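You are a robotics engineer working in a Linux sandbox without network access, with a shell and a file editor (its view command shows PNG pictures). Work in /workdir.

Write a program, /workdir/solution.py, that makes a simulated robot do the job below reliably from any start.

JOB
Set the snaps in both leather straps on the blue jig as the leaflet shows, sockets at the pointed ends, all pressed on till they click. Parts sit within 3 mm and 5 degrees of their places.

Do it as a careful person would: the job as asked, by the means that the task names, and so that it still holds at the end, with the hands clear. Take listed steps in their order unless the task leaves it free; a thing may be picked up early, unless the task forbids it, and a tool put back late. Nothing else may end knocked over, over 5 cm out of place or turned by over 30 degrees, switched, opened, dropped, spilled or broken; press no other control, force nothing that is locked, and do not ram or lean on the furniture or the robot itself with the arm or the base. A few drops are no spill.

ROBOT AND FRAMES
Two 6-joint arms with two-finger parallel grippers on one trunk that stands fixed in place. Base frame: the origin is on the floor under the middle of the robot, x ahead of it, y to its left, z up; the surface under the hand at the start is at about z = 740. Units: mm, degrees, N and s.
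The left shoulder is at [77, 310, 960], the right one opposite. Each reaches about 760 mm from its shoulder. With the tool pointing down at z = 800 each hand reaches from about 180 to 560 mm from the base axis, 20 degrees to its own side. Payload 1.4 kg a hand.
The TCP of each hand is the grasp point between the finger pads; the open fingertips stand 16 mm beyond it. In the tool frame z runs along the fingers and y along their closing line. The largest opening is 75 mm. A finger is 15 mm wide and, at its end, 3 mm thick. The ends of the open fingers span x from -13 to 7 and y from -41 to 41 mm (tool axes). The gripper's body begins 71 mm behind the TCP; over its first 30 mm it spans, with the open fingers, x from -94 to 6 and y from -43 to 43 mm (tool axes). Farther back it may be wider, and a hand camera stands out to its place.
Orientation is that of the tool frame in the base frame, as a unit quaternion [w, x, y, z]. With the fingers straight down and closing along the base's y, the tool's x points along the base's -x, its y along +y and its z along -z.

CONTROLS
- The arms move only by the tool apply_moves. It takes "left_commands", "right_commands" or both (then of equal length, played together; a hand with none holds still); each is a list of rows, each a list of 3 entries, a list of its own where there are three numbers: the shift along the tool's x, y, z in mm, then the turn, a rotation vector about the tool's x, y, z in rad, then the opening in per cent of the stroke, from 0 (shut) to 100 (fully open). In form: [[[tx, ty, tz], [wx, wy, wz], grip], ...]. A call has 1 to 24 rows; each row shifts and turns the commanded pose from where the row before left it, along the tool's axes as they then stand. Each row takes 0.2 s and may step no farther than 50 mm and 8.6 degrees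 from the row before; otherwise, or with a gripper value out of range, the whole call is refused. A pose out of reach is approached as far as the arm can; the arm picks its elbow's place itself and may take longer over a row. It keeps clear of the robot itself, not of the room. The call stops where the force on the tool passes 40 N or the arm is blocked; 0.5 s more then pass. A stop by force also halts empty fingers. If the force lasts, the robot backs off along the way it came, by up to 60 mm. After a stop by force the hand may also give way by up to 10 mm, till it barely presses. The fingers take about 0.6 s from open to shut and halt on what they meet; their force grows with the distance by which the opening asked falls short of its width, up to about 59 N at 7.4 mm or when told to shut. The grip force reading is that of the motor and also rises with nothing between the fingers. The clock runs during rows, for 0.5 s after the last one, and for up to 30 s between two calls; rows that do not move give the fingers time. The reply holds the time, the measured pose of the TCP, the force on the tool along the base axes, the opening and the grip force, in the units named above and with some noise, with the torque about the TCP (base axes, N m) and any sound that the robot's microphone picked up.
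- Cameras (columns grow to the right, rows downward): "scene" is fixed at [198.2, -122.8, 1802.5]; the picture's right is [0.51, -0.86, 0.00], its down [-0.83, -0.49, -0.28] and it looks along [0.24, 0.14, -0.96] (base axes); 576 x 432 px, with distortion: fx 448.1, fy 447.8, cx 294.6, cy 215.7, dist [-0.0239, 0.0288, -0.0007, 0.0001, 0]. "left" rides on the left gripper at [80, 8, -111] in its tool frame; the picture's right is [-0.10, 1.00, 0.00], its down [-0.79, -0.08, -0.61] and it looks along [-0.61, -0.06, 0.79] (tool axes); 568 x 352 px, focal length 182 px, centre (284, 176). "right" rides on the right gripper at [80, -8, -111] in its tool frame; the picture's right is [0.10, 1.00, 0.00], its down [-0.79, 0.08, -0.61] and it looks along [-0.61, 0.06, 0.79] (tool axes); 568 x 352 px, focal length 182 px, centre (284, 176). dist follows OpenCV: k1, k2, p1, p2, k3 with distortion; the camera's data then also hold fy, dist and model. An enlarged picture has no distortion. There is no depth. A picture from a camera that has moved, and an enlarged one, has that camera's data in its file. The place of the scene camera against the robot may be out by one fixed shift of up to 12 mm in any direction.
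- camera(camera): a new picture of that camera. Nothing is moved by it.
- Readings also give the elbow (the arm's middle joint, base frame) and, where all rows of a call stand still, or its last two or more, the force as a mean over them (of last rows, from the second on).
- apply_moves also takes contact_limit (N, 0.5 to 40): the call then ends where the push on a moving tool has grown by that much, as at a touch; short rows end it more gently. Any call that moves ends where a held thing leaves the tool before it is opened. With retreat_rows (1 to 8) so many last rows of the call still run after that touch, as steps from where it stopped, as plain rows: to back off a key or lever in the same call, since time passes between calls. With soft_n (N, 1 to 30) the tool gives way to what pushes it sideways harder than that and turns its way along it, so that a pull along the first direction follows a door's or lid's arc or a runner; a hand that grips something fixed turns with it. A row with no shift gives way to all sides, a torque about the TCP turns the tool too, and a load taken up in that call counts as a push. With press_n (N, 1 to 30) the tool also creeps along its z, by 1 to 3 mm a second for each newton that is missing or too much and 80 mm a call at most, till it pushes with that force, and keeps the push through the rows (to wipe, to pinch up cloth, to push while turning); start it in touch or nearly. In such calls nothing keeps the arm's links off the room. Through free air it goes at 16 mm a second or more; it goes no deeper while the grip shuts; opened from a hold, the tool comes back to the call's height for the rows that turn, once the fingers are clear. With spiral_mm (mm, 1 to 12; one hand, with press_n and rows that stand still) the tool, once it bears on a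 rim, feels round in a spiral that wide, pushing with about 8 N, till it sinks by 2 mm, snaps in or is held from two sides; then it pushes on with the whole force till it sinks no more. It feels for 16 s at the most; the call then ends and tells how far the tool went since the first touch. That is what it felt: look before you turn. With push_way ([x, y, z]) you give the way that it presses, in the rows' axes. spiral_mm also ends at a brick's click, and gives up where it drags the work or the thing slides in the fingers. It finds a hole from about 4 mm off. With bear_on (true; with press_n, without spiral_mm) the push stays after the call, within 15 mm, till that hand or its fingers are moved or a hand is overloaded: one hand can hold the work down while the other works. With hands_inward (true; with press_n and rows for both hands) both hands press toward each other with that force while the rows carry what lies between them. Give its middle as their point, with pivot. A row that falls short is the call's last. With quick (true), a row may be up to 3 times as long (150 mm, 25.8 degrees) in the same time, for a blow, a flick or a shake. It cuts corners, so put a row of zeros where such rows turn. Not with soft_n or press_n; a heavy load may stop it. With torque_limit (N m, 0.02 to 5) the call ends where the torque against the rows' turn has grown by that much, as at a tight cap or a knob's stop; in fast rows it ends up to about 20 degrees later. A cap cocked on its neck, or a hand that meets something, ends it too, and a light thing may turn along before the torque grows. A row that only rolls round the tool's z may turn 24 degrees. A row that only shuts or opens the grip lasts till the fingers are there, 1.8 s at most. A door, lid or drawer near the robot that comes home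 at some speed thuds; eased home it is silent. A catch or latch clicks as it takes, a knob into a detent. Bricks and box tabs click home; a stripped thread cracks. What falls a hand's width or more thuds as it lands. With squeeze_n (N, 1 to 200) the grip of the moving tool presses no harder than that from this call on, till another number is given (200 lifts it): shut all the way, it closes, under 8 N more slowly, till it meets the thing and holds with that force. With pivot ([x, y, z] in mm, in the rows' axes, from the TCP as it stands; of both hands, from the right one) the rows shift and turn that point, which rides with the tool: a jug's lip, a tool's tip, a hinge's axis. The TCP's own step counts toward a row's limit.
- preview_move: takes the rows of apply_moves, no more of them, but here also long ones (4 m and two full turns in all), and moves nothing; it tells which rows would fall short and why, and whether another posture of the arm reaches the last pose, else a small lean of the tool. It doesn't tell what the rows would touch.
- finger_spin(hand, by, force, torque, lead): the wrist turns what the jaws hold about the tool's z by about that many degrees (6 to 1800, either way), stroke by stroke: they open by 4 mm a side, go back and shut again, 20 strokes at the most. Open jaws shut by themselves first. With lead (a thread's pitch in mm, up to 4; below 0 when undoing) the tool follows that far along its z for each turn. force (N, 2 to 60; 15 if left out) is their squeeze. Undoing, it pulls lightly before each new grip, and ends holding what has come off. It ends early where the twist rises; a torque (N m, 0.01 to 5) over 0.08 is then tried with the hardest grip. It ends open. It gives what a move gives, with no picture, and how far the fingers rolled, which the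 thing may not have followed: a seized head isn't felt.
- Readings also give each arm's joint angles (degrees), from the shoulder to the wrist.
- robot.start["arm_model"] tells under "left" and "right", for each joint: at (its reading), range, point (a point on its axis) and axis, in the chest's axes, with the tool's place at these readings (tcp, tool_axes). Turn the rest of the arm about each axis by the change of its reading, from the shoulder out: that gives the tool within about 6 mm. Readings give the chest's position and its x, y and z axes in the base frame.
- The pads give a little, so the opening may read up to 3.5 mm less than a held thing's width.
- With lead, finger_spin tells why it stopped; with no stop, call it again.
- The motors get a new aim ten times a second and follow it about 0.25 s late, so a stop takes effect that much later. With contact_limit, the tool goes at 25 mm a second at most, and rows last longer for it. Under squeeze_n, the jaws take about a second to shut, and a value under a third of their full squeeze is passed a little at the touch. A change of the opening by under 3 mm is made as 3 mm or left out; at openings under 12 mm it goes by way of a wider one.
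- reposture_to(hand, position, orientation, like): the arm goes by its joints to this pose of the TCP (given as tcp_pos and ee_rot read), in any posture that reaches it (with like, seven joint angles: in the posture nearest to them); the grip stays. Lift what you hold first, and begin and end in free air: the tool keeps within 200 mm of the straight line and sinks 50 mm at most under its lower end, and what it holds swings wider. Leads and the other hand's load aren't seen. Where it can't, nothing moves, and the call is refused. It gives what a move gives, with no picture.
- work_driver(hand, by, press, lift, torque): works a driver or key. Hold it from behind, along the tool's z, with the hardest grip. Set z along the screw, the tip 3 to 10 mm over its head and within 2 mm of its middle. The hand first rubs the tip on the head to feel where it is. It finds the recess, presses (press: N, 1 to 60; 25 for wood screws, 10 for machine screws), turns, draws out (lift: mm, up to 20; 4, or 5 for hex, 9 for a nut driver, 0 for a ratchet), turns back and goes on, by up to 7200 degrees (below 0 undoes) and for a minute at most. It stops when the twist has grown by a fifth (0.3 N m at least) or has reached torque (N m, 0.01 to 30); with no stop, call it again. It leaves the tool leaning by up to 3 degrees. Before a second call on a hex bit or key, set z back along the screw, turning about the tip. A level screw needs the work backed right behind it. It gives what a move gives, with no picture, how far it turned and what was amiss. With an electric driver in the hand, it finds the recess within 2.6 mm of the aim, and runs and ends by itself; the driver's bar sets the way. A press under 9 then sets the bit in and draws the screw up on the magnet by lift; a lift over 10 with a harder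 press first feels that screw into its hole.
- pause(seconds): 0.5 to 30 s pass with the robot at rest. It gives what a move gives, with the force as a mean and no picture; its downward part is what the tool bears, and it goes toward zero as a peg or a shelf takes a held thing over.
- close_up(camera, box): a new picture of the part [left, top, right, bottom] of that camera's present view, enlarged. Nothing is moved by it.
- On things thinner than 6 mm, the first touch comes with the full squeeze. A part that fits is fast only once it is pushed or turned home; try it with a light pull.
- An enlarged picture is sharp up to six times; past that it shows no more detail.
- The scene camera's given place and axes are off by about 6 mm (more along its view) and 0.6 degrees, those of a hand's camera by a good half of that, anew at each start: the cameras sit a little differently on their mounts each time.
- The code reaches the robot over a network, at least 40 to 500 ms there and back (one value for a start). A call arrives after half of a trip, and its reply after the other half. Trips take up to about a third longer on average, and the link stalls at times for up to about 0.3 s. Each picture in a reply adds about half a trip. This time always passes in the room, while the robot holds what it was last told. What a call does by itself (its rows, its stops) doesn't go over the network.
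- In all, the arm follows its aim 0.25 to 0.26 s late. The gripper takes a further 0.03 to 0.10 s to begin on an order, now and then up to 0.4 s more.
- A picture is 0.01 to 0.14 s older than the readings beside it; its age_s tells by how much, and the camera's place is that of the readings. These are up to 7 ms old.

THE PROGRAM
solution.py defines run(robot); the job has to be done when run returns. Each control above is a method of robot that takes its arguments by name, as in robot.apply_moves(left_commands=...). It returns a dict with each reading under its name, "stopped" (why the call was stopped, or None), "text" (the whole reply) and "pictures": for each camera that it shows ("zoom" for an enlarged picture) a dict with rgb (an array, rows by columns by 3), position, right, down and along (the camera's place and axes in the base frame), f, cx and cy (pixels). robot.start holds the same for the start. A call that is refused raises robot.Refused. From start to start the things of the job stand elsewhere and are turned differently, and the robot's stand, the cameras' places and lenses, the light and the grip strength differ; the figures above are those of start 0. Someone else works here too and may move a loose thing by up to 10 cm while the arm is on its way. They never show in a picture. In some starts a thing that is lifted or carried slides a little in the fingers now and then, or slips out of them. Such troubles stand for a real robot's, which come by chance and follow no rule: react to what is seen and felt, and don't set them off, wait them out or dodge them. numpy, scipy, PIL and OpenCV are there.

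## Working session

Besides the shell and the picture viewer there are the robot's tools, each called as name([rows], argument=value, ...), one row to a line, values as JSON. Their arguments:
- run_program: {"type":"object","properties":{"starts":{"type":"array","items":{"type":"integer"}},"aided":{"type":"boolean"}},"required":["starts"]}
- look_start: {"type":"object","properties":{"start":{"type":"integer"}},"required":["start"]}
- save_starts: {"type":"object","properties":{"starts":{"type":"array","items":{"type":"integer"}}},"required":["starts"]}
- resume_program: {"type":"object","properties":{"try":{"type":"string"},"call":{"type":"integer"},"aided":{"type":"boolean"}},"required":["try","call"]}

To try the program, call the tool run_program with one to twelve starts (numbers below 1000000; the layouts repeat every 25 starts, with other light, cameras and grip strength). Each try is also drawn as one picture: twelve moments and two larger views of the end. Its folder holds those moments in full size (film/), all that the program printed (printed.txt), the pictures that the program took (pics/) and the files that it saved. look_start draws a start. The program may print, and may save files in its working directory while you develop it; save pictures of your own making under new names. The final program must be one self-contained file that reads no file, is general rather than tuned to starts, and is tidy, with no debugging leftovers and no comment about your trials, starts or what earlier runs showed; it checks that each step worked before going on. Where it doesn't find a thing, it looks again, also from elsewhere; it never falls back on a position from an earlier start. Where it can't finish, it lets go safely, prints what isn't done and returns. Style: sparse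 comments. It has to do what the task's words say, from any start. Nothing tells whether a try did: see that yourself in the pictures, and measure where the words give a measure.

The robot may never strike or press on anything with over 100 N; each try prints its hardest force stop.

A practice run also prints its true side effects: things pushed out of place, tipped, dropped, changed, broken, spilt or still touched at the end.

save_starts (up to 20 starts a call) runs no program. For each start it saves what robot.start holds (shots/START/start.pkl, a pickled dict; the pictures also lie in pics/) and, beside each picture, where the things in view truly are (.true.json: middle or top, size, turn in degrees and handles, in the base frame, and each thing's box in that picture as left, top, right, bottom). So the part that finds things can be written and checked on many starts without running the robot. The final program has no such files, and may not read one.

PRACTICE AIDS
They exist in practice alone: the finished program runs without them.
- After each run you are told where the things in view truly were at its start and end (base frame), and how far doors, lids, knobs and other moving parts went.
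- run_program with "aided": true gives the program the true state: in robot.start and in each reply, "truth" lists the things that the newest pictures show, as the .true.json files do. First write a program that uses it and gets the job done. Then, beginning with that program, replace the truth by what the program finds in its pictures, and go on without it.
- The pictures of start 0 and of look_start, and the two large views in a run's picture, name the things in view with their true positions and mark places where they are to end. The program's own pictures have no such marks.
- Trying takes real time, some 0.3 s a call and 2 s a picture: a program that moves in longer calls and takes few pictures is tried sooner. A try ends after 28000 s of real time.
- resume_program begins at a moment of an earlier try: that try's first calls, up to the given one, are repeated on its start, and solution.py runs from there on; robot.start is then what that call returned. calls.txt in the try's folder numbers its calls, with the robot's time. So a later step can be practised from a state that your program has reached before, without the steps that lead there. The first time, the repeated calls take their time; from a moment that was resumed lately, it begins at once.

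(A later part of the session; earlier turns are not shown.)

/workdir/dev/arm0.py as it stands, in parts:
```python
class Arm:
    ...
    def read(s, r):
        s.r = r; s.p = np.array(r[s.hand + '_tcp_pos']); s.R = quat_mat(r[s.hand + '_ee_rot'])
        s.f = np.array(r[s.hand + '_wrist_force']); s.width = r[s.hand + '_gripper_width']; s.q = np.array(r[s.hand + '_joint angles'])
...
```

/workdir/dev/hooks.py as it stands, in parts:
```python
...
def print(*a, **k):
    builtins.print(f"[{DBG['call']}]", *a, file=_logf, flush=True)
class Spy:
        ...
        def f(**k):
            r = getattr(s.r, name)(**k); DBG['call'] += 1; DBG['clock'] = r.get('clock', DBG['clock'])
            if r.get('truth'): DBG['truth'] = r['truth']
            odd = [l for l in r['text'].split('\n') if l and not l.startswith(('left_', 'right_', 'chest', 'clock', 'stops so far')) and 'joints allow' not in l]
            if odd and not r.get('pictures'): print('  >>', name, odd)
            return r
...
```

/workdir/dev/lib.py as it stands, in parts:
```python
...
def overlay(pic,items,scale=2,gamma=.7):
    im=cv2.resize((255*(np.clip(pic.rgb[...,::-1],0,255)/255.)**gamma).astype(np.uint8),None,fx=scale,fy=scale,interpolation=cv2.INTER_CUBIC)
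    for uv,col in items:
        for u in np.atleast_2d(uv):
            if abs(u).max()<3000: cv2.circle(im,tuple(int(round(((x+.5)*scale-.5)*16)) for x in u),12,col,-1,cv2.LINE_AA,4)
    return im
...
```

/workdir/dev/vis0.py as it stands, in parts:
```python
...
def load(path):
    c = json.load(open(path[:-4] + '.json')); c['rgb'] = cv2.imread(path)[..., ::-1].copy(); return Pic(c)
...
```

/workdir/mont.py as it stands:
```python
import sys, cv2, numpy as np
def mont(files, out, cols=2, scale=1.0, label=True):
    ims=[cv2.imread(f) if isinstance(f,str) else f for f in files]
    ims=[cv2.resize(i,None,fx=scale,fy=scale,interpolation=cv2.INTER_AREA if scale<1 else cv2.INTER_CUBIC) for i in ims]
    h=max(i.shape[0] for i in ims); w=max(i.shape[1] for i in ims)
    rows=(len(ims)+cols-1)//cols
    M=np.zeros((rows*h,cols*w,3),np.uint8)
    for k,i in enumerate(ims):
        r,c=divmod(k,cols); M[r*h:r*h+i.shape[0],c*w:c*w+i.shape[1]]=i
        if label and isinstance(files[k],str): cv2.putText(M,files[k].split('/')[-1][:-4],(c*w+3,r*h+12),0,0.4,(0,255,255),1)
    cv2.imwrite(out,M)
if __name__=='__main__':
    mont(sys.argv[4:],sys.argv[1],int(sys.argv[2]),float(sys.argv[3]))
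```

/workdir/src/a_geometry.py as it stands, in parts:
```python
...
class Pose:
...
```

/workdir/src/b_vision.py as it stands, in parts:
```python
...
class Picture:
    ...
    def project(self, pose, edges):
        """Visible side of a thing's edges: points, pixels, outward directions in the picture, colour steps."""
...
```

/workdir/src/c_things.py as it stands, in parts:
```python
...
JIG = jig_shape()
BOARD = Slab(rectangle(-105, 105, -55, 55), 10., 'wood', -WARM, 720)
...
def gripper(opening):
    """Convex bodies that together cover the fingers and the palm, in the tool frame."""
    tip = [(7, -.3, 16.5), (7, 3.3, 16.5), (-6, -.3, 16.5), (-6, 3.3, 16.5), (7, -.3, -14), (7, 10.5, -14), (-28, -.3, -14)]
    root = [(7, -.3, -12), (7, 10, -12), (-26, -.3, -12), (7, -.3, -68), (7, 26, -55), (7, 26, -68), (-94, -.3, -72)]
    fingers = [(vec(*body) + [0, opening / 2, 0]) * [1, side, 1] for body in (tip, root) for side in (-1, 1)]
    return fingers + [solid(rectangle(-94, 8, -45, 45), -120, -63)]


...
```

```bash
cd /workdir && cat src/c_things.py src/d_belief.py src/e_arm.py
```

```text
# ---------------------------------------------------------------- the things of the job

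TABLE = 740.
HOLES = (-85, -43, 43, 85)
ROWS = {'brass': 24, 'nickel': -30}
POCKET_DEPTH, PEDESTAL, RAILS, LEATHER = 3.6, 10., 14., 3.5
WARM, BRIGHT = vec(1, 0, -1), vec(1, 1, 1) / 3


class Slab:
    """A flat thing; its frame lies in its top face."""

    def __init__(self, outline, height, colour, step, farthest, details=(), paint=()):
        self.outline, self.height, self.farthest = outline, height, farthest
        self.edges = np.vstack([prism(outline, -height, 0, step), *details])
        self.corners = solid(outline, -height, 0)
        self.paint = [(colour, outline, 1, -1), ('table', outline, -.7, 0), *paint]


def jig_shape():
    fence = rectangle(-135, 135, 53.3, 58.8)
    shape = Slab(rectangle(-135, 135, -59, 58.8), 15.8, 'blue', WARM, 680, paint=[('red', fence, 4, 2)])
    rim = shape.edges[(shape.edges[:, 7] < .5) | (shape.edges[:, 12] > 0)]
    front = [segment(vec(-135, 53.3, z), vec(135, 53.3, z), step=-WARM, side=side) for z, side in ((6.6, -1), (0, 1))]
    back = [segment(vec(135, 58.8, z), vec(-135, 58.8, z), step=-WARM, side=side) for z, side in ((6.6, -1), (0, 1))]
    pockets = [circle(vec(x, y, 0), 10.5, 20, step=BRIGHT, side=-1, margin=-.1) for x in HOLES for y in ROWS.values()]
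    shape.edges = np.vstack([rim, *front, *back, *pockets])
    return shape


def strap_shape(colour):
    outline = vec([-125.5, 0], [-110, -16], [108, -16], [108, 16], [-110, 16])
    step = -WARM if colour == 'brown' else BRIGHT
    return Slab(outline, LEATHER, colour, step, 880)


class Turned:
    """A turned part, from its profile (radius, height) up the outside and in to the axis; its frame lies in its foot."""

    def __init__(self, profile):
        self.profile = vec(*profile)
        self.radius, self.height = self.profile.max(0)
        self.rings = np.vstack([circle(z * UP, r, int(12 + 4 * r)) for r, z in profile if r])
        self.corners = np.vstack([self.rings[::4, :3]])

    def edges(self, eye):
        """The rings and upright outlines that can be seen from a point in the part's frame."""
        side = unit(np.cross(UP, eye))
        walls = [edge_rows(s * r * side + np.outer(np.arange(z + .3, top, .6), UP), UP, s * side)
                 for (r, z), (above, top) in zip(self.profile, self.profile[1:]) if r == above and top > z + 1 for s in (-1, 1)]
        rows = np.vstack([self.rings, *walls])
        sight = rows[:, None, :3] + np.arange(.4, 16, .4)[:, None] * unit(eye)
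        section = np.c_[norm(sight[..., :2], axis=2).ravel(), sight[..., 2].ravel()]
        body = np.zeros((200, 300), np.uint8)
        cv2.fillPoly(body, [np.round(np.vstack([[0, 0], self.profile]) * 10).astype(np.int32)], 1)
        blocked = sample(cv2.erode(body, np.ones((3, 3))), section.reshape(len(rows), -1, 2) * 10, cv2.INTER_NEAREST)
        return rows[~blocked.any(1)]


JIG = jig_shape()
BOARD = Slab(rectangle(-105, 105, -55, 55), 10., 'wood', -WARM, 720)
TURNED = {
    'cap': Turned([(8.6, 0), (10, 1.15), (10, 2.95), (9.25, 3.85), (7.75, 3.85), (7.4, 3.3), (2.25, 3.3), (2.25, 13), (1.2, 14), (0, 14)]),
    'socket': Turned([(9.5, 0), (9.5, 4.9), (8.45, 6.2), (6.85, 6.2), (6.1, 5.4), (6.1, 1.5), (2.5, 1.5), (2.5, 0)]),
    'stud': Turned([(9.5, 0), (9.5, 1.4), (8.9, 2), (5, 2), (5, 4.8), (5.7, 6.2), (4.7, 8), (2.5, 8), (2.5, 0)])}


def gripper(opening):
    """Convex bodies that together cover the fingers and the palm, in the tool frame."""
    tip = [(7, -.3, 16.5), (7, 3.3, 16.5), (-6, -.3, 16.5), (-6, 3.3, 16.5), (7, -.3, -14), (7, 10.5, -14), (-28, -.3, -14)]
    root = [(7, -.3, -12), (7, 10, -12), (-26, -.3, -12), (7, -.3, -68), (7, 26, -55), (7, 26, -68), (-94, -.3, -72)]
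    fingers = [(vec(*body) + [0, opening / 2, 0]) * [1, side, 1] for body in (tip, root) for side in (-1, 1)]
    return fingers + [solid(rectangle(-94, 8, -45, 45), -120, -63)]


class Thing:
    """Something that lies on the table, rests on another thing or rides in a hand."""

    def __init__(self, name, shape):
        self.name, self.shape, self.base, self.local = name, shape, None, None

    def put(self, pose, base=None):
        self.base, self.local = base, base.pose.inv * pose if base else pose

    @property
    def pose(self):
        return self.base.pose * self.local if self.base else self.local

    @property
    def corners(self):
        return self.pose(self.shape.corners)


# ---------------------------------------------------------------- where the hands truly are

def spread(mm, deg):
    return np.diag(np.r_[np.broadcast_to(mm, 3), np.radians(np.broadcast_to(deg, 3))] ** 2)


class Belief:
    """Kalman filter over the landmarks' poses and each arm's errors: joint offsets, tool offset, a local remainder."""
    LOCAL = spread(2.5, .5)
    RESTING = spread((0, 0, .3), (.04, .04, 0))
    ADRIFT = spread((100, 100, 0), (0, 0, 45))

    def __init__(self):
        self.x, self.P = np.zeros(0), np.zeros((0, 0))
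        self.index, self.origin, self.posture = {}, {}, {}

    def enter(self, key, *doubts):
        start = len(self.x)
        self.P = block_diag(self.P, *doubts)
        self.x = np.r_[self.x, np.zeros(len(self.P) - start)]
        self.index[key] = np.arange(start, len(self.x))

    def add_arm(self, arm):
        self.enter(arm, np.diag(np.radians([.7, 1, 1.5, 2.5, 2.5, 2.5]) ** 2), spread(4, .5), self.LOCAL)
        self.posture[arm] = np.zeros(6)

    def add_landmark(self, thing):
        self.enter(thing, self.RESTING + self.ADRIFT)
        self.origin[thing] = thing.pose

    def nearness(self, arm, q):
        return np.exp(-norm(q - self.posture[arm]) / 30)

    def true_tool(self, arm, read):
        joints, offset, local = self.x[self.index[arm]].reshape(3, 6)
        q = arm.linkage.joints(read)
        tool = arm.linkage.pose(q + np.degrees(joints)) * arm.linkage.pose(q).inv * read * Pose().nudged(offset)
        return tool.nudged(local * self.nearness(arm, q))

    def reading_for(self, arm, tool):
        read = tool
        for _ in range(3):
            read = read.nudged(self.true_tool(arm, read).twist_to(tool))
        return read

    def age(self, arm):
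        """Lets the local remainder fade with the way that the arm has gone since the last look."""
        q, i = arm.linkage.joints(arm.read), self.index[arm][12:]
        keep = min(self.nearness(arm, q), .99)
        self.x[i] *= keep
        self.P[i] *= keep
        self.P[:, i] *= keep
        self.P[np.ix_(i, i)] += (1 - keep ** 2) * self.LOCAL
        self.posture[arm] = q

    def sensitivity(self, arm, thing):
        tool, carry = arm.pose, np.eye(6)
        carry[:3, 3:] = -cross_matrix(thing.pose.p - tool.p)
        A = np.zeros((6, len(self.x)))
        A[:, self.index[arm]] = -carry @ np.c_[arm.linkage.jacobian(self.posture[arm]), block_diag(tool.R, tool.R), np.eye(6)]
        if thing in self.index:
            A[:, self.index[thing]] = np.eye(6)
        return A

    def doubt(self, arm, thing):
        A = self.sensitivity(arm, thing)
        return A @ self.P @ A.T

    def unsettle(self, thing):
        self.P[np.ix_(self.index[thing], self.index[thing])] += self.ADRIFT

    def learn(self, arm, thing, seen, doubt):
        """Takes over a landmark's pose as fitted in this arm's picture."""
        before, relative = self.doubt(arm, thing), arm.pose.inv * seen
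        gain = self.P @ self.sensitivity(arm, thing).T @ np.linalg.inv(before)
        for _ in range(4):
            self.x += gain @ thing.pose.twist_to(arm.pose * relative)
            for landmark, origin in self.origin.items():
                landmark.put(origin.nudged(self.x[self.index[landmark]]))
        self.P -= gain @ (before - doubt) @ gain.T
        self.P = (self.P + self.P.T) / 2


# ---------------------------------------------------------------- one arm

class Arm:
    """Keeps three poses apart: aim (commanded), read (from the motors) and pose (where the tool truly is)."""
    STIFFNESS = vec(80, 80, 80, 10, 10, 10) * 1000
    STROKE = 75.

    def __init__(self, robot, hand, belief):
        self.robot, self.hand, self.belief = robot, hand, belief
        self.side = 1 if hand == 'left' else -1
        self.linkage = Linkage(robot.start['arm_model'][hand], vec(*robot.start['chest position']))
        self.note(robot.start)
        self.aim, self.grip, self.astray, self.load = self.read, self.STROKE, False, None
        shot = robot.start['pictures'][hand]
        axes = Rotation.from_matrix(np.c_[shot['right'], shot['down'], shot['along']]).as_matrix()
        self.mount = self.read.inv * Pose(shot['position'], axes)
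        belief.add_arm(self)

    def note(self, reply):
        w, x, y, z = reply[self.hand + '_ee_rot']
        self.read = Pose(reply[self.hand + '_tcp_pos'], Rotation.from_quat([x, y, z, w]).as_matrix())
        self.opening, self.force = reply[self.hand + '_gripper_width'], vec(*reply[self.hand + '_wrist_force'])
        self.text = reply['text']

    @property
    def pose(self):
        return self.belief.true_tool(self, self.read)

    @property
    def corners(self):
        return [self.pose(body) for body in gripper(self.opening)]

    def room(self, pose):
        return self.linkage.room(self.belief.reading_for(self, pose))

    def outward(self, X):
        return bearing(X - self.linkage.base)

    def distance(self, X):
        return norm((X - self.linkage.base)[:2])

    def drawn_in(self, aim, margin=1.):
        """The pose, brought toward the shoulder as far as it takes to reach it."""
        for _ in range(60):
            if self.linkage.solve(aim)[1] < self.linkage.upper + self.linkage.fore - 2.5 - margin:
                break
            aim = aim + unit(vec(*(self.linkage.base - aim.p)[:2], 0))
        return aim

    def send(self, aims, **options):
        """Runs through these commanded poses; False if the arm stopped on the way."""
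        rows, at = [], self.aim
        for aim in aims:
            way = at.twist_to(aim)
            count = int(max(norm(way[:3]) / 49, np.degrees(norm(way[3:])) / 8.5)) + 1
            for _ in range(count):
                rows.append([*(way.reshape(2, 3) / count @ at.R).tolist(), self.grip / self.STROKE * 100])
                at = at.nudged(way / count)
        for i in range(0, len(rows), 24):
            reply = self.robot.apply_moves(**{self.hand + '_commands': rows[i:i + 24]}, **options)
            self.note(reply)
            if reply['stopped'] or 'out of reach' in self.text:
                self.aim, self.astray = self.read, True
                return False
        self.aim = at
        return True

    def set_grip(self, opening, **options):
        self.grip = float(np.clip(opening, 0, self.STROKE))
        self.send([self.aim], **options)

    def route(self, start, goal):
        a, b = self.linkage.joints(start), self.linkage.joints(goal)
        count = int(max(abs(b - a).max() / 6, norm(goal.p - start.p) / 35)) + 1
        poses = [self.linkage.pose(a + (b - a) * k / count) for k in range(1, count)]
        floor = min(start.p[2], goal.p[2])
        return [self.drawn_in(p + max(floor - p.p[2], 0) * UP) for p in poses] + [goal]

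    def travel(self, goal):
        """Goes through free air, by its joints."""
        goal = self.drawn_in(self.belief.reading_for(self, goal))
        for _ in range(3):
            if self.send(self.route(self.aim, goal)):
                return
        raise Trouble(f'the {self.hand} arm does not get through')

    def rise(self, height):
        """Goes up until the TCP is this high."""
        lift = height - self.pose.p[2]
        if lift > 0:
            top = max(self.read.p[2] + lift + 5 - self.aim.p[2], 0)
            self.send([self.drawn_in(self.aim + top * k * UP, 0) for k in (.25, .5, 1)])

    def settle(self, goal, within=.6, sink=.7, tries=7, turn=1.):
        """Works the soft joints onto a pose, coming from above."""
        for _ in range(tries):
            miss = self.pose.twist_to(goal)
            askew = np.degrees(norm(miss[3:])) > turn
            if norm(miss[:2]) < within and -sink < miss[2] < 2 * sink and not askew:
                return True
            miss[2] *= .8 if miss[2] < -2 else miss[2] < -sink / 2 or miss[2] > 2 * sink
            miss[3:] *= askew
            self.send([self.drawn_in(self.aim.nudged(miss), -1.5)])
        return False

    def picture(self, zoom=1., at=None):
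        camera = self.pose * self.mount
        if zoom == 1:
            shot = self.robot.camera(camera=self.hand)['pictures'][self.hand]
        else:
            wide = self.robot.start['pictures'][self.hand]
            size, d = vec(*wide['rgb'].shape[1::-1]), camera.inv(at)
            middle = np.clip([wide['cx'], wide['cy']] + wide['f'] * d[:2] / max(d[2], 5), size / zoom / 2, size - size / zoom / 2)
            box = np.r_[middle - size / zoom / 2, middle + size / zoom / 2]
            shot = self.robot.close_up(camera=self.hand, box=box.round(1).tolist())['pictures']['zoom']
        return Picture(shot, camera, self.corners)

    def calibrate(self):
        """Finds where the camera sits against the fingers, from their tips at two openings over bare table."""
        marks = []
        for opening in (self.STROKE, 35):
            self.set_grip(opening)
            picture = self.picture(4., self.pose([5, 0, 14]))
            picture.pose = self.mount
            for side in (-1, 1):
                tip = vec(5.3, side * (self.opening / 2 + 1.73), 15.5)
                marks.append((picture, tip, dark_tip(picture, tip)))

        def misfit(twist):
            for picture, _, _ in marks:
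                picture.pose = self.mount.nudged(twist)
            gaps = [(picture.pixel(tip) - uv) / .3 for picture, tip, uv in marks]
            return np.r_[np.ravel(gaps), twist / [3, 3, 3, .006, .006, .006]]

        fit = least_squares(misfit, np.zeros(6), x_scale=[1, 1, 1, .005, .005, .005])
        if abs(fit.fun).max() < 4:
            self.mount = self.mount.nudged(fit.x)
            return True
        return False
```

```bash
cd /workdir && cat src/f_scene.py src/g_job.py
```

```text
# ---------------------------------------------------------------- what is where

class Scene:
    def __init__(self, robot):
        self.belief = Belief()
        self.arms = [Arm(robot, hand, self.belief) for hand in ('left', 'right')]
        self.jig, self.boards, self.parts, self.straps = None, [], {}, {}

    @property
    def landmarks(self):
        return [thing for thing in (self.jig, *self.boards) if thing]

    @property
    def loose(self):
        return [thing for thing in (*self.parts.values(), *self.straps.values()) if thing.local]

    def screens(self, thing, pose=None):
        """Bodies that may hide some of a thing's edges."""
        pose = pose or thing.pose
        return [(pose * other.local)(other.shape.corners) if other.base is thing else other.corners
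                for other in self.loose if other is not thing]

    def register(self, arm, picture, thing, seek):
        """Fits a landmark in the picture; with seek also where it is far from its expected place."""
        doubt, edges = self.belief.doubt(arm, thing), thing.shape.edges
        pose, after, share = fit_edges(picture, edges, thing.pose, doubt, self.screens(thing))
        if seek and (share or 0) < .7:
            for guess in islice(sweep(picture, thing.shape, thing.pose.p[2], thing.pose.p, 130), 2):
                if abs(wrap(guess.yaw - thing.pose.yaw)) > 90:
                    guess = guess * flat((0, 0, 0), 180)
                screens = self.screens(thing, guess)
                found, _, fits = fit_edges(picture, edges, thing.pose, doubt + Belief.ADRIFT, screens, guess, 8)
                if (fits or 0) > max((share or 0) + .1, .55):
                    way = thing.pose.twist_to(found)
                    if way @ np.linalg.solve(doubt, way) > 60:
                        self.belief.unsettle(thing)
                    pose, after, share = fit_edges(picture, edges, thing.pose, self.belief.doubt(arm, thing), screens, found, 2)
                    break
        if (share or 0) < (.45 if seek else .7):
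            return False
        self.belief.learn(arm, thing, pose, after)
        picture.pose = arm.pose * arm.mount
        return True

    def look(self, arm, needed=None):
        """A wide picture, by which the arm finds its true pose against the landmarks in view."""
        self.belief.age(arm)
        picture = arm.picture()
        near = sorted(self.landmarks, key=lambda thing: (thing is not needed, norm(thing.pose.p - arm.pose.p)))
        for thing in near:
            if thing is near[0] or norm((thing.pose.p - arm.pose.p)[:2]) < 220:
                if not self.register(arm, picture, thing, thing is near[0]) and thing is needed:
                    return None
        return picture

    def discover(self, arm, picture, shape):
        """Landmarks of this shape that the picture shows and that are not yet known."""
        for guess in islice(sweep(picture, shape, TABLE + shape.height, vec(480, 0, 0), 520), 3):
            if all(norm(guess.p - known.pose.p) > 105 for known in self.landmarks):
                thing = Thing('jig' if shape is JIG else 'board', shape)
                thing.put(guess)
                doubt = self.belief.doubt(arm, thing) + Belief.RESTING + Belief.ADRIFT
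                pose, after, share = fit_edges(picture, shape.edges, guess, doubt, slack=8)
                if (share or 0) > .7:
                    self.belief.add_landmark(thing)
                    self.belief.learn(arm, thing, pose, after)
                    picture.pose = arm.pose * arm.mount
                    yield thing

    def match(self, picture, part, pose, reach):
        others = [other.corners for other in self.loose if other is not part and other.pose.p[2] > pose.p[2] + 1]
        return match_shape(picture, part.shape.edges(pose.inv(picture.pose.p)), pose, reach, others)

    def spot(self, arm, part, reach=4.):
        """Where a resting part's foot is, from an enlarged picture; None if it is not near its expected place."""
        pose = part.pose
        picture = arm.picture(np.clip(norm(pose.p - (arm.pose * arm.mount).p) / 36, 1.5, 6), pose.p + 4 * UP)
        uv, score = self.match(picture, part, pose, reach)
        if score < .2:
            return None
        ray = picture.ray(uv)
        return picture.pose.p + ray * (pose.p[2] - picture.pose.p[2]) / ray[2]

    def spot_held(self, arm, reach=4.):
        """Brings the held part's place in the fingers up to date; gives how far it was off, or None."""
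        part, pose = arm.load, arm.load.pose
        picture = arm.picture(4., pose.p)
        uv, score = self.match(picture, part, pose, reach)
        if score < .2:
            return None
        ray = picture.ray(uv)
        foot = picture.pose.p + ray * (pose.p[2] - picture.pose.p[2]) / ray[2]
        part.put(Pose(foot, pose.R), arm)
        return norm(foot - pose.p)

    def stock(self, arm, board):
        """Which way round a board lies, how yellow its parts are, and the parts' places on it."""
        picture = arm.picture(2., board.pose.p + PEDESTAL * UP)
        layouts = []
        for way in (1, -1):
            places = [(kind, Pose((way * x, way * y, PEDESTAL))) for x, top in zip((-75, -25, 25, 75), ('socket', 'stud') * 2)
                      for kind, y in (('cap', -26), (top, 26))]
            score = sum(match_shape(picture, TURNED[kind].edges((board.pose * place).inv(picture.pose.p)), board.pose * place, 1.5)[1]
                        for kind, place in places)
            layouts.append((score, places))
        places = max(layouts, key=lambda layout: layout[0])[1]
        on_parts = picture.free > picture.without([(board.pose * place)(TURNED[kind].corners) for kind, place in places])
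        level = np.log(picture.rgb[on_parts] + 8)
        return np.median(level[:, 1] - level[:, 2]), places, [s for s, _ in layouts]


# ---------------------------------------------------------------- the job

CARRY = TABLE + 62
# For each kind of part: its width where it is gripped, and the height of the fingertips over its foot.
GRIPS = {'cap': (4.5, 6.5), 'socket': (19., 2.3), 'stud': (11.4, 4.)}


class Job:
    def __init__(self, robot):
        self.scene = Scene(robot)
        self.arms, self.active = self.scene.arms, None

    def park(self, arm):
        arm.rise(CARRY + 30)
        arm.travel(Pose((250, 380 * arm.side, 880), attitude(20 * arm.side, 0)))

    def take_up(self, arm):
        """Lets this arm work, with the other one out of its way."""
        if self.active not in (None, arm):
            self.park(self.active)
        self.active = arm

    def overlook(self, arm, X, back=60., height=130.):
        """Brings the hand to where its camera sees a point clear of the fingers."""
        self.take_up(arm)
        arm.rise(CARRY)
        toward = arm.outward(X)
        lean = np.clip((arm.distance(X) - 440) / 6, 10, 35)
        arm.travel(Pose(X - heading(toward) * back + height * UP, attitude(toward, lean)))

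    def survey(self):
        scene = self.scene
        for arm in self.arms:
            self.park(arm)
        for arm in self.arms:
            for x, y in ((250, 340), (230, 260), (260, 200)):
                arm.travel(Pose((x, y * arm.side, 845), attitude(10 * arm.side, 0)))
                if arm.calibrate():
                    break
            else:
                raise Trouble(f'the {arm.hand} fingertips are not seen')
        for x, y, toward, lean in ((330, 230, -12, 28), (330, 350, 15, 25), (380, 90, -25, 22)):
            for arm in self.arms:
                self.take_up(arm)
                arm.grip = 20
                arm.travel(Pose((x, y * arm.side, 990), attitude(toward * arm.side, lean)))
                picture = scene.look(arm)
                scene.jig = scene.jig or next(scene.discover(arm, picture, JIG), None)
                for board in scene.discover(arm, picture, BOARD):
                    scene.boards.append(board)
            if scene.jig and len(scene.boards) >= 2:
                break
        else:
            raise Trouble('the jig and the two boards with the parts are not all found')
        stocks = []
        for board in sorted(scene.boards, key=lambda board: board.pose.p[1]):
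            arm = min(self.arms, key=lambda arm: arm.distance(board.pose.p))
            self.overlook(arm, board.pose.p, 10, 110)
            scene.look(arm, board)
            stocks.append((*scene.stock(arm, board), board))
        for metal, (yellow, places, scores, board) in zip(('nickel', 'brass'), sorted(stocks, key=lambda stock: stock[0])):
            print(metal, yellow, scores)
            for number, (kind, place) in enumerate(places):
                part = scene.parts[metal, kind, number] = Thing(f'{metal} {kind}', TURNED[kind])
                part.kind = kind
                part.put(board.pose * place, board)

    def grip_pose(self, arm, kind, foot, lean):
        R = attitude(arm.outward(foot), lean)
        return Pose(foot + GRIPS[kind][1] * UP - R @ [np.clip(lean / 4, -2.5, 3), 0, 16], R)

    def lean_for(self, arm, kind, feet):
        for lean in range(10, 37, 2):
            if all(arm.room(self.grip_pose(arm, kind, foot + 12 * UP, lean)) > 6 for foot in feet):
                return lean
        return None

    def pick(self, arm, part, lean):
        scene, width = self.scene, GRIPS[part.kind][0]
        self.take_up(arm)
        arm.rise(CARRY)
        arm.grip = width + 14
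        goal = lambda: self.grip_pose(arm, part.kind, part.pose.p, lean)
        arm.travel(goal() + 40 * UP)
        for height, within in ((14, 2.), (3, .6)):
            scene.look(arm, part.base)
            foot = scene.spot(arm, part)
            if foot is None:
                raise Trouble(f'the {part.name} is not where it was')
            part.put(Pose(foot), part.base)
            arm.settle(goal() + height * UP, within, sink=1.5)
        arm.settle(goal(), .8)
        scene.look(arm, part.base)
        arm.set_grip(0, squeeze_n=30)
        print('gripped', part.name, arm.opening, arm.pose.p - goal().p)
        part.put(part.pose, arm)
        arm.load = part
        arm.rise(arm.pose.p[2] + 25)
        print('in hand', scene.spot_held(arm), arm.opening)

    def place_pose(self, arm, foot, lean):
        R = attitude(arm.outward(foot), lean)
        return Pose(foot - R @ arm.load.local.p, R)

    def place(self, arm, seat, lean, above):
        scene, part = self.scene, arm.load
        goal = lambda: self.place_pose(arm, scene.jig.pose(seat), lean)
        arm.rise(CARRY)
        arm.travel(goal() + 45 * UP)
        for height, within in ((above + 12, 1.5), (above + 2, .5), (above + 1.5, .5)):
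            scene.look(arm, scene.jig)
            if height > above + 5:
                print('in hand', scene.spot_held(arm), arm.opening)
            ok = arm.settle(goal() + height * UP, within, sink=1.)
        print('over', ok, arm.pose.p - goal().p)
        scene.spot_held(arm)
        drop = arm.pose.p[2] - goal().p[2]
        for step in (drop / 2, drop / 2, 3):
            arm.send([arm.aim + -step * UP])
            print(' down', arm.pose.p - goal().p, arm.force)
        scene.look(arm, scene.jig)
        print(' true', arm.pose.p - goal().p)
        scene.spot_held(arm)

    def release(self, arm, seat):
        scene, part = self.scene, arm.load
        arm.set_grip(arm.opening + 9)
        arm.load = None
        part.put(scene.jig.pose * Pose(seat), scene.jig)
        arm.rise(arm.pose.p[2] + 25)
        scene.look(arm, scene.jig)
        foot = scene.spot(arm, part)
        print('seated', None if foot is None else scene.jig.pose.inv(foot) - seat)
```

```bash
cd /workdir && cat dev/hooks.py dev/t.py dev/lib.py tmp/e4.py
```

```text
# dev hooks
import builtins, os, pickle, time
np.set_printoptions(precision=2, suppress=True, linewidth=200)
_logf = open('log.txt', 'w'); os.makedirs('dbg', exist_ok=True)
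DBG = dict(n=0, call=0, clock=0, views=[], moves=[], shots=[])
def print(*a, **k):
    builtins.print(f"[{DBG['call']}]", *a, file=_logf, flush=True)
class Spy:
    def __init__(s, r): s.r = r; s.start = r.start; s.Refused = r.Refused
    def __getattr__(s, name):
        def f(**k):
            r = getattr(s.r, name)(**k); DBG['call'] += 1; DBG['clock'] = r.get('clock', DBG['clock'])
            if r.get('truth'): DBG['truth'] = r['truth']
            odd = [l for l in r['text'].split('\n') if l and not l.startswith(('left_', 'right_', 'chest', 'clock', 'stops so far')) and 'joints allow' not in l]
            if odd and not r.get('pictures'): print('  >>', name, odd)
            return r
        return f
def _overlay(pic, uv, name, crop=None):
    k = 2 if crop else 1.5
    im = cv2.resize((255 * (np.clip(pic.rgb[..., ::-1], 0, 255) / 255.) ** .7).astype(np.uint8), None, fx=k, fy=k, interpolation=cv2.INTER_CUBIC)
    for u in uv:
        if abs(u).max() < 3000: cv2.circle(im, tuple(int(round(((x + .5) * k - .5) * 16)) for x in u), 10, (0, 0, 255) if crop else (0, 255, 0), -1, cv2.LINE_AA, 4)
    if crop and len(uv):
        c = np.clip((uv.mean(0) * k).astype(int), 190, np.array(im.shape[1::-1]) - 190); im = im[c[1] - 190:c[1] + 190, c[0] - 190:c[0] + 190].copy()
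    cv2.putText(im, name, (3, 12), 0, .45, (0, 255, 255), 1)
    cv2.imwrite(f"dbg/{DBG['call']:04d}_{DBG['n'] % 100:02d}_{name.split()[0]}.jpg", im); DBG['n'] += 1
_match = Scene.match
def match(self, picture, part, pose, reach, *a, **k):
    uv, score = _match(self, picture, part, pose, reach, *a, **k)
    pts = picture.project(pose, part.shape.edges(pose.inv(picture.pose.p)))[1]
    d = (uv - picture.pixel(pose.p)) if uv is not None else np.zeros(2)
    _overlay(picture, pts + d, f"{part.kind} {DBG['call']} {score:.2f} {d / picture.scale(pose.p)}", True)
    DBG['shots'].append(dict(call=DBG['call'], name=part.name, held=isinstance(part.base, Arm), pose=(pose.p, pose.R), cam=(picture.pose.p, picture.pose.R), f=picture.f, c=picture.centre, uv=uv, score=score))
    return uv, score
Scene.match = match
_register = Scene.register
def register(self, arm, picture, thing, seek):
    before = arm.pose.inv * thing.pose
    ok = _register(self, arm, picture, thing, seek)
    after = arm.pose.inv * thing.pose
    d = (thing.pose * before.inv).twist_to(thing.pose * after.inv)
    if seek or ok: print('   reg', arm.hand[0], thing.name, ok, np.r_[d[:3], np.degrees(d[3:])])
    if ok: DBG['views'].append(dict(call=DBG['call'], hand=arm.hand, thing=self.landmarks.index(thing), read=(arm.read.p, arm.read.R), aim=(arm.aim.p, arm.aim.R), rel=(after.p, after.R), pose=(thing.pose.p, thing.pose.R), mount=(arm.mount.p, arm.mount.R), w=arm.opening, seek=seek))
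    if seek and not ok: _overlay(picture, picture.project(thing.pose, thing.shape.edges)[1], f"FAIL{thing.name} {DBG['call']}")
    return ok
Scene.register = register
_send = Arm.send
def send(self, aims, **o):
    ok = _send(self, aims, **o)
    DBG['moves'].append(dict(call=DBG['call'], hand=self.hand, read=(self.read.p, self.read.R), aim=(self.aim.p, self.aim.R), f=self.force, w=self.opening, ok=ok))
    return ok
Arm.send = send
_settle = Arm.settle
def settle(self, goal, *a, **k):
    c = DBG['call']; ok = _settle(self, goal, *a, **k)
    print('   settle', ok, DBG['call'] - c, self.pose.p - goal.p)
    return ok
Arm.settle = settle
def dump(extra=None):
    pickle.dump(dict(DBG, extra=extra), open('log.pkl', 'wb'))
def run(robot):
    job = Job(Spy(robot)); scene = job.scene
    try:
        job.survey()
        print([(t.name, t.pose.p, round(t.pose.yaw, 1)) for t in scene.landmarks])
        for metal, arm in zip(ROWS, job.arms):
            caps = [p for (m, k, n), p in scene.parts.items() if m == metal and k == 'cap']
            for part, x in zip(caps, HOLES):
                seat = vec(x, ROWS[metal], -POCKET_DEPTH)
                lean = job.lean_for(arm, 'cap', [part.pose.p, scene.jig.pose(seat)])
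                print('====', part.name, x, lean, DBG['clock'])
                if lean is None: continue
                job.pick(arm, part, lean); job.place(arm, seat, lean, POCKET_DEPTH); job.release(arm, seat)
        job.park(job.active)
    finally:
        dump(robot.start['arm_model'])
import sys,pickle,glob,json,time; sys.path.insert(0,'/workdir')
from mont import mont
for _f in sorted(glob.glob('/workdir/src/*.py')): exec(compile(open(_f).read(),_f,'exec'))
np.set_printoptions(precision=2,suppress=True,linewidth=200)
def overlay(pic,items,scale=2,gamma=.7):
    im=cv2.resize((255*(np.clip(pic.rgb[...,::-1],0,255)/255.)**gamma).astype(np.uint8),None,fx=scale,fy=scale,interpolation=cv2.INTER_CUBIC)
    for uv,col in items:
        for u in np.atleast_2d(uv):
            if abs(u).max()<3000: cv2.circle(im,tuple(int(round(((x+.5)*scale-.5)*16)) for x in u),12,col,-1,cv2.LINE_AA,4)
    return im
def reading(S,h):
    w,x,y,z=S[h+'_ee_rot']; return Pose(S[h+'_tcp_pos'],Rotation.from_quat([x,y,z,w]).as_matrix())
def loadpic(run,call,pose,screens=()):
    f=[f for f in glob.glob(f'{run}/pics/{call:03d}_*.png')][0]
    c=json.load(open(f[:-4]+'.json')); c['rgb']=cv2.imread(f)[...,::-1].copy(); return Picture(c,pose,screens)
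def plot(series,name='tmp/a.png',W=1700,H=190):
    ims=[]
    for title,curves in series:
        im=np.full((H,W,3),255,np.uint8); X=np.concatenate([c[0] for c in curves]); Y=np.concatenate([c[1] for c in curves])
        x0,x1,y0,y1=X.min(),X.max(),min(Y.min(),0),max(Y.max(),0); f=lambda x,y:(int(40+(x-x0)/(x1-x0+1e-9)*(W-50)),int(H-10-(y-y0)/(y1-y0+1e-9)*(H-20)))
        cv2.line(im,f(x0,0),f(x1,0),(160,160,160))
        for y in (y0,y1): cv2.putText(im,'%.2f'%y,(0,f(x0,y)[1]+4),0,.38,(0,0,0))
        for x in np.linspace(x0,x1,11): cv2.putText(im,'%.0f'%x,(f(x,0)[0]-8,H-1),0,.35,(0,0,0))
        for (x,y,*st),col in zip(curves,((200,0,0),(0,0,220),(0,150,0),(150,0,150))):
            P=[f(a,b) for a,b in zip(x,y)]
            if not st: cv2.polylines(im,[np.array(P,np.int32)],False,col,1,cv2.LINE_AA)
            for p in P: cv2.circle(im,p,2,col,-1)
        cv2.putText(im,title,(60,14),0,.45,(0,0,0)); ims.append(im)
    cv2.imwrite(name,np.vstack(ims))
exec(open('dev/lib.py').read())
for run in sys.argv[1:]:
  D=pickle.load(open(run+'/log.pkl','rb'))
  for h in ('left','right'):
    vs=[]
    for v in D['views']:
        if v['hand']!=h or not v['seek']: continue
        pic=loadpic(run,v['call'],Pose(*v['mount']),gripper(v['w'])); B=Pose(*v['rel']); sh=JIG if v['thing']==0 else BOARD
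        B,_,q=fit_edges(pic,sh.edges,B,spread(4,2))
        X,uv,ac,st=pic.project(B,sh.edges); gap,cl=nearest_edges(pic,uv,ac,st,3); k=(sample(pic.free,uv,0)>0)&(cl>.5)
        vs.append((pic,B,B.inv(X[k]),(uv+gap[:,None]*ac)[k],ac[k]))
    def one(o,g,t):
        p,B,X,uv,ac=o; n=(p.pixel(B.nudged(t*[1,1,1,.01,.01,.01])(X))-p.centre)/p.f
        return np.sum((n*(1+g[0]/100+g[3]/100*np.sum(n*n,1)[:,None])*[1,1+g[4]/100]*p.f+p.centre+g[1:3]-uv)*ac,1)
    for free in ([0,0,0,0,0],[1,0,0,0,0],[1,1,1,0,0],[1,1,1,1,1]):
        g=np.zeros(5); T=[np.zeros(6) for o in vs]
        for it in range(6):
            H=np.diag([1e-3 if f else 1e9 for f in free]); b=np.zeros(5); keep=[]; R=[]
            for o,t in zip(vs,T):
                r=one(o,g,t); J=np.array([(one(o,g+d[:5]*.01,t+d[5:]*.01)-r)/.01 for d in np.eye(11)]).T; w=1/(1+(r/.3)**2); R+=list(r)
                A=J.T*w@J; c=-J.T@(w*r); Ai=np.linalg.inv(A[5:,5:]+np.eye(6)*1e-3); H+=A[:5,:5]-A[:5,5:]@Ai@A[5:,:5]; b+=c[:5]-A[:5,5:]@Ai@c[5:]; keep.append((Ai,c[5:],A[5:,:5]))
            d=np.linalg.solve(H,b); g+=d
            for t,(Ai,c,C) in zip(T,keep): t+=Ai@(c-C@d)
        print(run,h,len(vs),g,np.sqrt(np.diag(np.linalg.inv(H)))*.3,'res %.3f'%np.median(np.abs(R)))
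```

```bash
cd /workdir && ls runs/011_start2 runs/011_start2/pics | head -60; head -40 runs/011_start2/calls.txt; python3 -c "
import pickle
D=pickle.load(open('runs/011_start2/log.pkl','rb'))
print([(v['call'],v['hand'][0],v['thing']) for v in D['views']])
"; ls runs/011_start2/pics | wc -l; ls runs/011_start2/pics | tail -30
```

```text
runs/011_start2:
calls.txt
dbg
film
film.png
log.pkl
log.txt
pics
printed.txt
solution.py

runs/011_start2/pics:
000_left.json
000_left.png
000_right.json
000_right.png
000_scene.json
000_scene.png
006_zoom.json
006_zoom.png
008_zoom.json
008_zoom.png
011_zoom.json
011_zoom.png
014_zoom.json
014_zoom.png
016_left.json
016_left.png
020_right.json
020_right.png
022_right.json
022_right.png
023_zoom.json
023_zoom.png
027_left.json
027_left.png
028_zoom.json
028_zoom.png
030_left.json
030_left.png
031_zoom.json
031_zoom.png
035_left.json
035_left.png
036_zoom.json
036_zoom.png
047_left.json
047_left.png
051_zoom.json
051_zoom.png
055_left.json
055_left.png
056_zoom.json
056_zoom.png
059_left.json
059_left.png
068_left.json
068_left.png
077_zoom.json
077_zoom.png
1 2.0 s apply_moves
2 5.0 s apply_moves
3 6.0 s apply_moves
4 6.8 s apply_moves
5 6.8 s close_up
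6 8.1 s apply_moves
7 8.1 s close_up
8 9.2 s apply_moves
9 9.9 s apply_moves
10 10.0 s close_up
11 11.3 s apply_moves
12 11.3 s close_up
13 13.2 s apply_moves
14 13.2 s camera
15 15.7 s apply_moves
16 17.5 s apply_moves
17 17.6 s camera
18 20.2 s apply_moves
19 20.3 s camera
20 20.4 s close_up
21 22.7 s apply_moves
22 25.2 s apply_moves
23 25.3 s camera
24 25.5 s close_up
25 26.7 s apply_moves
26 26.8 s camera
27 26.9 s close_up
28 27.8 s apply_moves
29 28.6 s apply_moves
30 28.7 s camera
31 28.8 s close_up
32 29.6 s apply_moves
33 30.5 s apply_moves
34 31.3 s apply_moves
35 32.1 s apply_moves
36 32.9 s apply_moves
37 33.7 s apply_moves
38 34.5 s apply_moves
39 35.2 s apply_moves
40 36.0 s apply_moves
[(17, 'r', 2), (19, 'r', 2), (23, 'l', 1), (26, 'l', 1), (30, 'l', 1), (41, 'l', 1), (47, 'l', 0), (51, 'l', 0), (59, 'l', 0), (71, 'l', 0), (75, 'l', 0), (79, 'l', 1), (84, 'l', 1), (100, 'l', 1), (106, 'l', 0), (111, 'l', 0), (114, 'l', 0), (125, 'l', 0), (129, 'l', 0), (133, 'l', 1), (139, 'l', 1), (146, 'l', 1), (151, 'l', 0), (160, 'l', 0), (168, 'l', 0), (180, 'l', 0), (184, 'l', 0), (188, 'l', 1), (197, 'l', 1), (204, 'l', 1), (209, 'l', 0), (213, 'l', 0), (216, 'l', 0), (226, 'l', 0), (230, 'l', 0), (235, 'r', 2), (239, 'r', 2), (253, 'r', 2), (258, 'r', 0), (258, 'r', 1), (264, 'r', 0), (264, 'r', 1), (271, 'r', 0), (271, 'r', 1), (277, 'r', 0), (277, 'r', 1), (281, 'r', 0), (281, 'r', 1), (285, 'r', 2)]
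180
267_right.json
267_right.png
268_zoom.json
268_zoom.png
282_right.json
282_right.png
286_zoom.json
286_zoom.png
288_right.json
288_right.png
289_zoom.json
289_zoom.png
294_right.json
294_right.png
302_right.json
302_right.png
304_zoom.json
304_zoom.png
308_right.json
308_right.png
309_zoom.json
309_zoom.png
312_right.json
312_right.png
313_zoom.json
313_zoom.png
317_right.json
317_right.png
318_zoom.json
318_zoom.png
```

```bash
cd /workdir && python3 - <<'E'
s=open('dev/lib.py').read()
s=s.replace("""    f=[f for f in glob.glob(f'{run}/pics/{call:03d}_*.png')][0]
""","""    f=picfile(run,call)
""").replace("def loadpic","""_PF={}
def picfile(run,call):
    if run not in _PF:
        calls=[int(l.split()[0]) for l in open(run+'/calls.txt') if l.split() and l.split()[-1] in ('camera','close_up')]
        files=sorted([f for f in glob.glob(run+'/pics/*.png') if int(f.split('/')[-1].split('_')[0])>0],key=lambda f:int(f.split('/')[-1].split('_')[0]))
        _PF[run]=dict(zip(calls[::-1],files[::-1]))
    return _PF[run][call]
def loadpic""")
open('dev/lib.py','w').write(s)
E
python3 tmp/e4.py runs/011_start2 runs/011_start9; cat runs/011_start2/pics/282_right.json; cat runs/011_start2/pics/286_zoom.json
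```

```text
runs/011_start2 left 33 [-0. -0.  0.  0. -0.] [0. 0. 0. 0. 0.] res 0.123
runs/011_start2 left 33 [-0.38 -0.   -0.    0.   -0.  ] [0.06 0.   0.   0.   0.  ] res 0.119
runs/011_start2 left 33 [-5.18 -0.73 -9.04  0.   -0.  ] [0.42 0.06 0.74 0.   0.  ] res 0.117
runs/011_start2 left 33 [  0.9   -1.02  18.92   0.04 -10.  ] [0.38 0.06 0.79 0.03 0.16] res 0.086
runs/011_start2 right 11 [ 0.  0. -0. -0. -0.] [0. 0. 0. 0. 0.] res 0.182
runs/011_start2 right 11 [ 1.  0. -0. -0. -0.] [0.14 0.   0.   0.   0.  ] res 0.171
runs/011_start2 right 11 [ -1.71   0.17 -10.15  -0.     0.  ] [0.23 0.12 0.77 0.   0.  ] res 0.160
runs/011_start2 right 11 [ -3.54  -0.2  -26.88  -0.33   7.94] [0.3  0.13 1.8  0.09 0.79] res 0.154
runs/011_start9 left 33 [-0. -0. -0. -0. -0.] [0. 0. 0. 0. 0.] res 0.206
runs/011_start9 left 33 [-0.1 -0.  -0.  -0.  -0. ] [0.06 0.   0.   0.   0.  ] res 0.206
runs/011_start9 left 33 [-2.98 -0.29 -6.04  0.   -0.  ] [0.12 0.06 0.21 0.   0.  ] res 0.159
runs/011_start9 left 33 [  7.41   0.14  39.91   0.33 -15.09] [0.18 0.07 0.63 0.03 0.21] res 0.172
runs/011_start9 right 3 [ 0.  0. -0. -0. -0.] [0. 0. 0. 0. 0.] res 0.147
runs/011_start9 right 3 [ 4.27 -0.    0.   -0.    0.  ] [0.36 0.   0.   0.   0.  ] res 0.126
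runs/011_start9 right 3 [10.9  -2.92 13.89 -0.    0.  ] [0.85 0.49 2.   0.   0.  ] res 0.108
runs/011_start9 right 3 [12.32 -4.11  1.04 -0.22  9.55] [1.   0.58 2.72 0.34 1.8 ] res 0.098
{"position": [261.5, -241.8, 831.2], "right": [-0.3892, 0.9184, -0.0723], "down": [0.3035, 0.202, 0.9311], "along": [0.8697, 0.3404, -0.3573], "f": 181.5, "cx": 284.0, "cy": 176.0, "age_s": 0.013}{"position": [260.2, -242.7, 858.1], "right": [-0.3891, 0.9184, -0.0721], "down": [0.3129, 0.2054, 0.9273], "along": [0.8664, 0.3383, -0.3673], "f": 726.0, "cx": 290.4, "cy": 296.0, "age_s": 0.021}
```

```bash
cd /workdir && tail -50 runs/011_start2/log.txt; ls runs/011_start2/dbg | tail; python3 - <<'E'
import json,glob
for f in sorted(glob.glob('shots/*/pics/*right.json'))[:20]:
    c=json.load(open(f)); print(f,c['f'],c['cx'],c['cy'],[k for k in c])
E
```

```text
[203]    settle True 2 [-0.13  0.29 -0.37]
[204]    reg l board True [ 0.15  0.15  0.38 -0.02 -0.13  0.07]
[205] gripped brass cap 3.2 [-0.58  0.03 -1.32]
[207] in hand 0.4972524932771336 3.2
[209]    reg l jig True [-0.92  0.38 -0.49  0.58  0.01 -0.09]
[210] in hand 0.02153529335155472 3.2
[212]    settle True 2 [-0.7  -0.54  0.59]
[213]    reg l jig True [ 0.28  0.57  0.82  0.35 -0.03  0.19]
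[215]    settle True 2 [-0.29  0.06 -0.29]
[216]    reg l jig True [-0.44  0.07  0.14  0.21  0.02 -0.07]
[221]    settle True 5 [-0.    0.11 -1.93]
[221] over True [-0.    0.11  3.17]
[223]  down [-0.21  0.15  2.97] [-2.1  1.6  0.2]
[224]  down [-0.31  0.45  1.64] [-1.9  0.1  0.8]
[225]  down [-0.2   0.66  1.54] [-0.9  1.2  1.9]
[226]    reg l jig True [-0.53 -0.3  -0.11  0.09  0.09 -0.12]
[226]  true [-0.73  0.36  1.43]
[230]    reg l jig True [-0.13 -0.04 -0.66  0.16  0.01  0.09]
[231] seated [-0.13  0.15 -0.  ]
[231] ==== nickel cap -85 32 171.6
[235]    reg r board True [ 5.25  0.59 -1.95 -0.72  1.07 -0.25]
[238]    settle True 2 [-0.15  0.68  1.21]
[239]    reg r board True [ 0.59 -0.42  0.38 -0.24  0.3  -0.08]
[245]    settle True 5 [ 0.08  0.17 -1.5 ]
[252]    settle False 7 [-0.74 -0.29 -1.56]
[253]    reg r board True [ 0.25  0.28 -0.07 -0.06  0.2   0.02]
[254] gripped nickel cap 3.2 [1.79 0.67 0.13]
[256] in hand 4.741782788058362 3.2
[258]    reg r jig True [ 2.27 -1.37 -7.91 -0.84  0.45  0.07]
[258]    reg r board True [-0.26  1.84  0.36 -0.72  0.14 -0.01]
[259] in hand 0.55727514964893 3.2
[263]    settle True 4 [-0.15  1.04 -0.74]
[264]    reg r jig True [ 1.44 -2.67 -1.3   0.13 -0.03 -0.17]
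[264]    reg r board True [ 0.08  0.64 -0.12 -0.47  0.07 -0.05]
[270]    settle True 6 [ 0.3   0.4  -0.91]
[271]    reg r jig True [-0.5   0.06 -0.26  0.15 -0.08 -0.04]
[271]    reg r board True [-0.01  0.36 -0.03 -0.23  0.01 -0.01]
[272]    settle True 1 [-0.04  0.17 -0.76]
[272] over True [-0.04  0.17  4.34]
[274]  down [0.12 0.   4.15] [-0.1 -0.4  0.4]
[275]  down [-0.39  0.11  3.17] [-0.8 -1.8  1.1]
[276]  down [1.39 0.02 2.96] [-1.2 -1.9  1.8]
[277]    reg r jig True [-0.81  1.13  0.44  0.17  0.05  0.01]
[277]    reg r board True [-0.06  0.28 -0.   -0.15  0.01  0.02]
[277]  true [0.53 1.23 3.4 ]
[281]    reg r jig True [ 0.5  -0.69 -1.79  0.17  0.    0.04]
[281]    reg r board True [-0.04  0.32 -0.06 -0.32  0.04 -0.03]
[282] seated [-0.21 -0.26  0.  ]
[282] ==== nickel cap -43 24 211.8
[285]    reg r board True [-5.11 -2.09  1.83  1.17 -1.26  0.23]
0227_26_cap.jpg
0231_27_cap.jpg
0236_28_cap.jpg
0240_29_cap.jpg
0256_30_cap.jpg
0259_31_cap.jpg
0273_32_cap.jpg
0278_33_cap.jpg
0282_34_cap.jpg
0286_35_cap.jpg
shots/0/pics/000_right.json 181.5 284.0 176.0 ['position', 'right', 'down', 'along', 'f', 'cx', 'cy', 'age_s']
shots/1/pics/000_right.json 181.5 284.0 176.0 ['position', 'right', 'down', 'along', 'f', 'cx', 'cy', 'age_s']
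shots/10/pics/000_right.json 181.5 284.0 176.0 ['position', 'right', 'down', 'along', 'f', 'cx', 'cy', 'age_s']
shots/11/pics/000_right.json 181.5 284.0 176.0 ['position', 'right', 'down', 'along', 'f', 'cx', 'cy', 'age_s']
shots/12/pics/000_right.json 181.5 284.0 176.0 ['position', 'right', 'down', 'along', 'f', 'cx', 'cy', 'age_s']
shots/13/pics/000_right.json 181.5 284.0 176.0 ['position', 'right', 'down', 'along', 'f', 'cx', 'cy', 'age_s']
shots/14/pics/000_right.json 181.5 284.0 176.0 ['position', 'right', 'down', 'along', 'f', 'cx', 'cy', 'age_s']
shots/15/pics/000_right.json 181.5 284.0 176.0 ['position', 'right', 'down', 'along', 'f', 'cx', 'cy', 'age_s']
shots/16/pics/000_right.json 181.5 284.0 176.0 ['position', 'right', 'down', 'along', 'f', 'cx', 'cy', 'age_s']
shots/17/pics/000_right.json 181.5 284.0 176.0 ['position', 'right', 'down', 'along', 'f', 'cx', 'cy', 'age_s']
shots/18/pics/000_right.json 181.5 284.0 176.0 ['position', 'right', 'down', 'along', 'f', 'cx', 'cy', 'age_s']
shots/19/pics/000_right.json 181.5 284.0 176.0 ['position', 'right', 'down', 'along', 'f', 'cx', 'cy', 'age_s']
shots/2/pics/000_right.json 181.5 284.0 176.0 ['position', 'right', 'down', 'along', 'f', 'cx', 'cy', 'age_s']
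shots/3/pics/000_right.json 181.5 284.0 176.0 ['position', 'right', 'down', 'along', 'f', 'cx', 'cy', 'age_s']
shots/4/pics/000_right.json 181.5 284.0 176.0 ['position', 'right', 'down', 'along', 'f', 'cx', 'cy', 'age_s']
shots/5/pics/000_right.json 181.5 284.0 176.0 ['position', 'right', 'down', 'along', 'f', 'cx', 'cy', 'age_s']
shots/6/pics/000_right.json 181.5 284.0 176.0 ['position', 'right', 'down', 'along', 'f', 'cx', 'cy', 'age_s']
shots/7/pics/000_right.json 181.5 284.0 176.0 ['position', 'right', 'down', 'along', 'f', 'cx', 'cy', 'age_s']
shots/8/pics/000_right.json 181.5 284.0 176.0 ['position', 'right', 'down', 'along', 'f', 'cx', 'cy', 'age_s']
shots/9/pics/000_right.json 181.5 284.0 176.0 ['position', 'right', 'down', 'along', 'f', 'cx', 'cy', 'age_s']
```

```bash
cd /workdir && cat > tmp/e5.py <<'E'
exec(open('dev/lib.py').read())
run=sys.argv[1]; D=pickle.load(open(run+'/log.pkl','rb')); ims=[]
for c in map(int,sys.argv[2:]):
    vs=[v for v in D['views'] if v['call']==c]; v=vs[0]
    pic=loadpic(run,c,Pose(*v['mount']),gripper(v['w'])); items=[]
    for v in vs:
        B=Pose(*v['rel']); sh=JIG if v['thing']==0 else BOARD
        X,uv,ac,st=pic.project(B,sh.edges); items.append((uv,(0,255,0)))
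    ims.append(overlay(pic,items,3))
cv2.imwrite('tmp/a.png',np.vstack(ims))
E
python3 tmp/e5.py runs/011_start2 253 285; python3 mont.py tmp/b.png 4 1 runs/011_start2/dbg/02[3-8]*_cap.jpg
```

```text
(no output)
```

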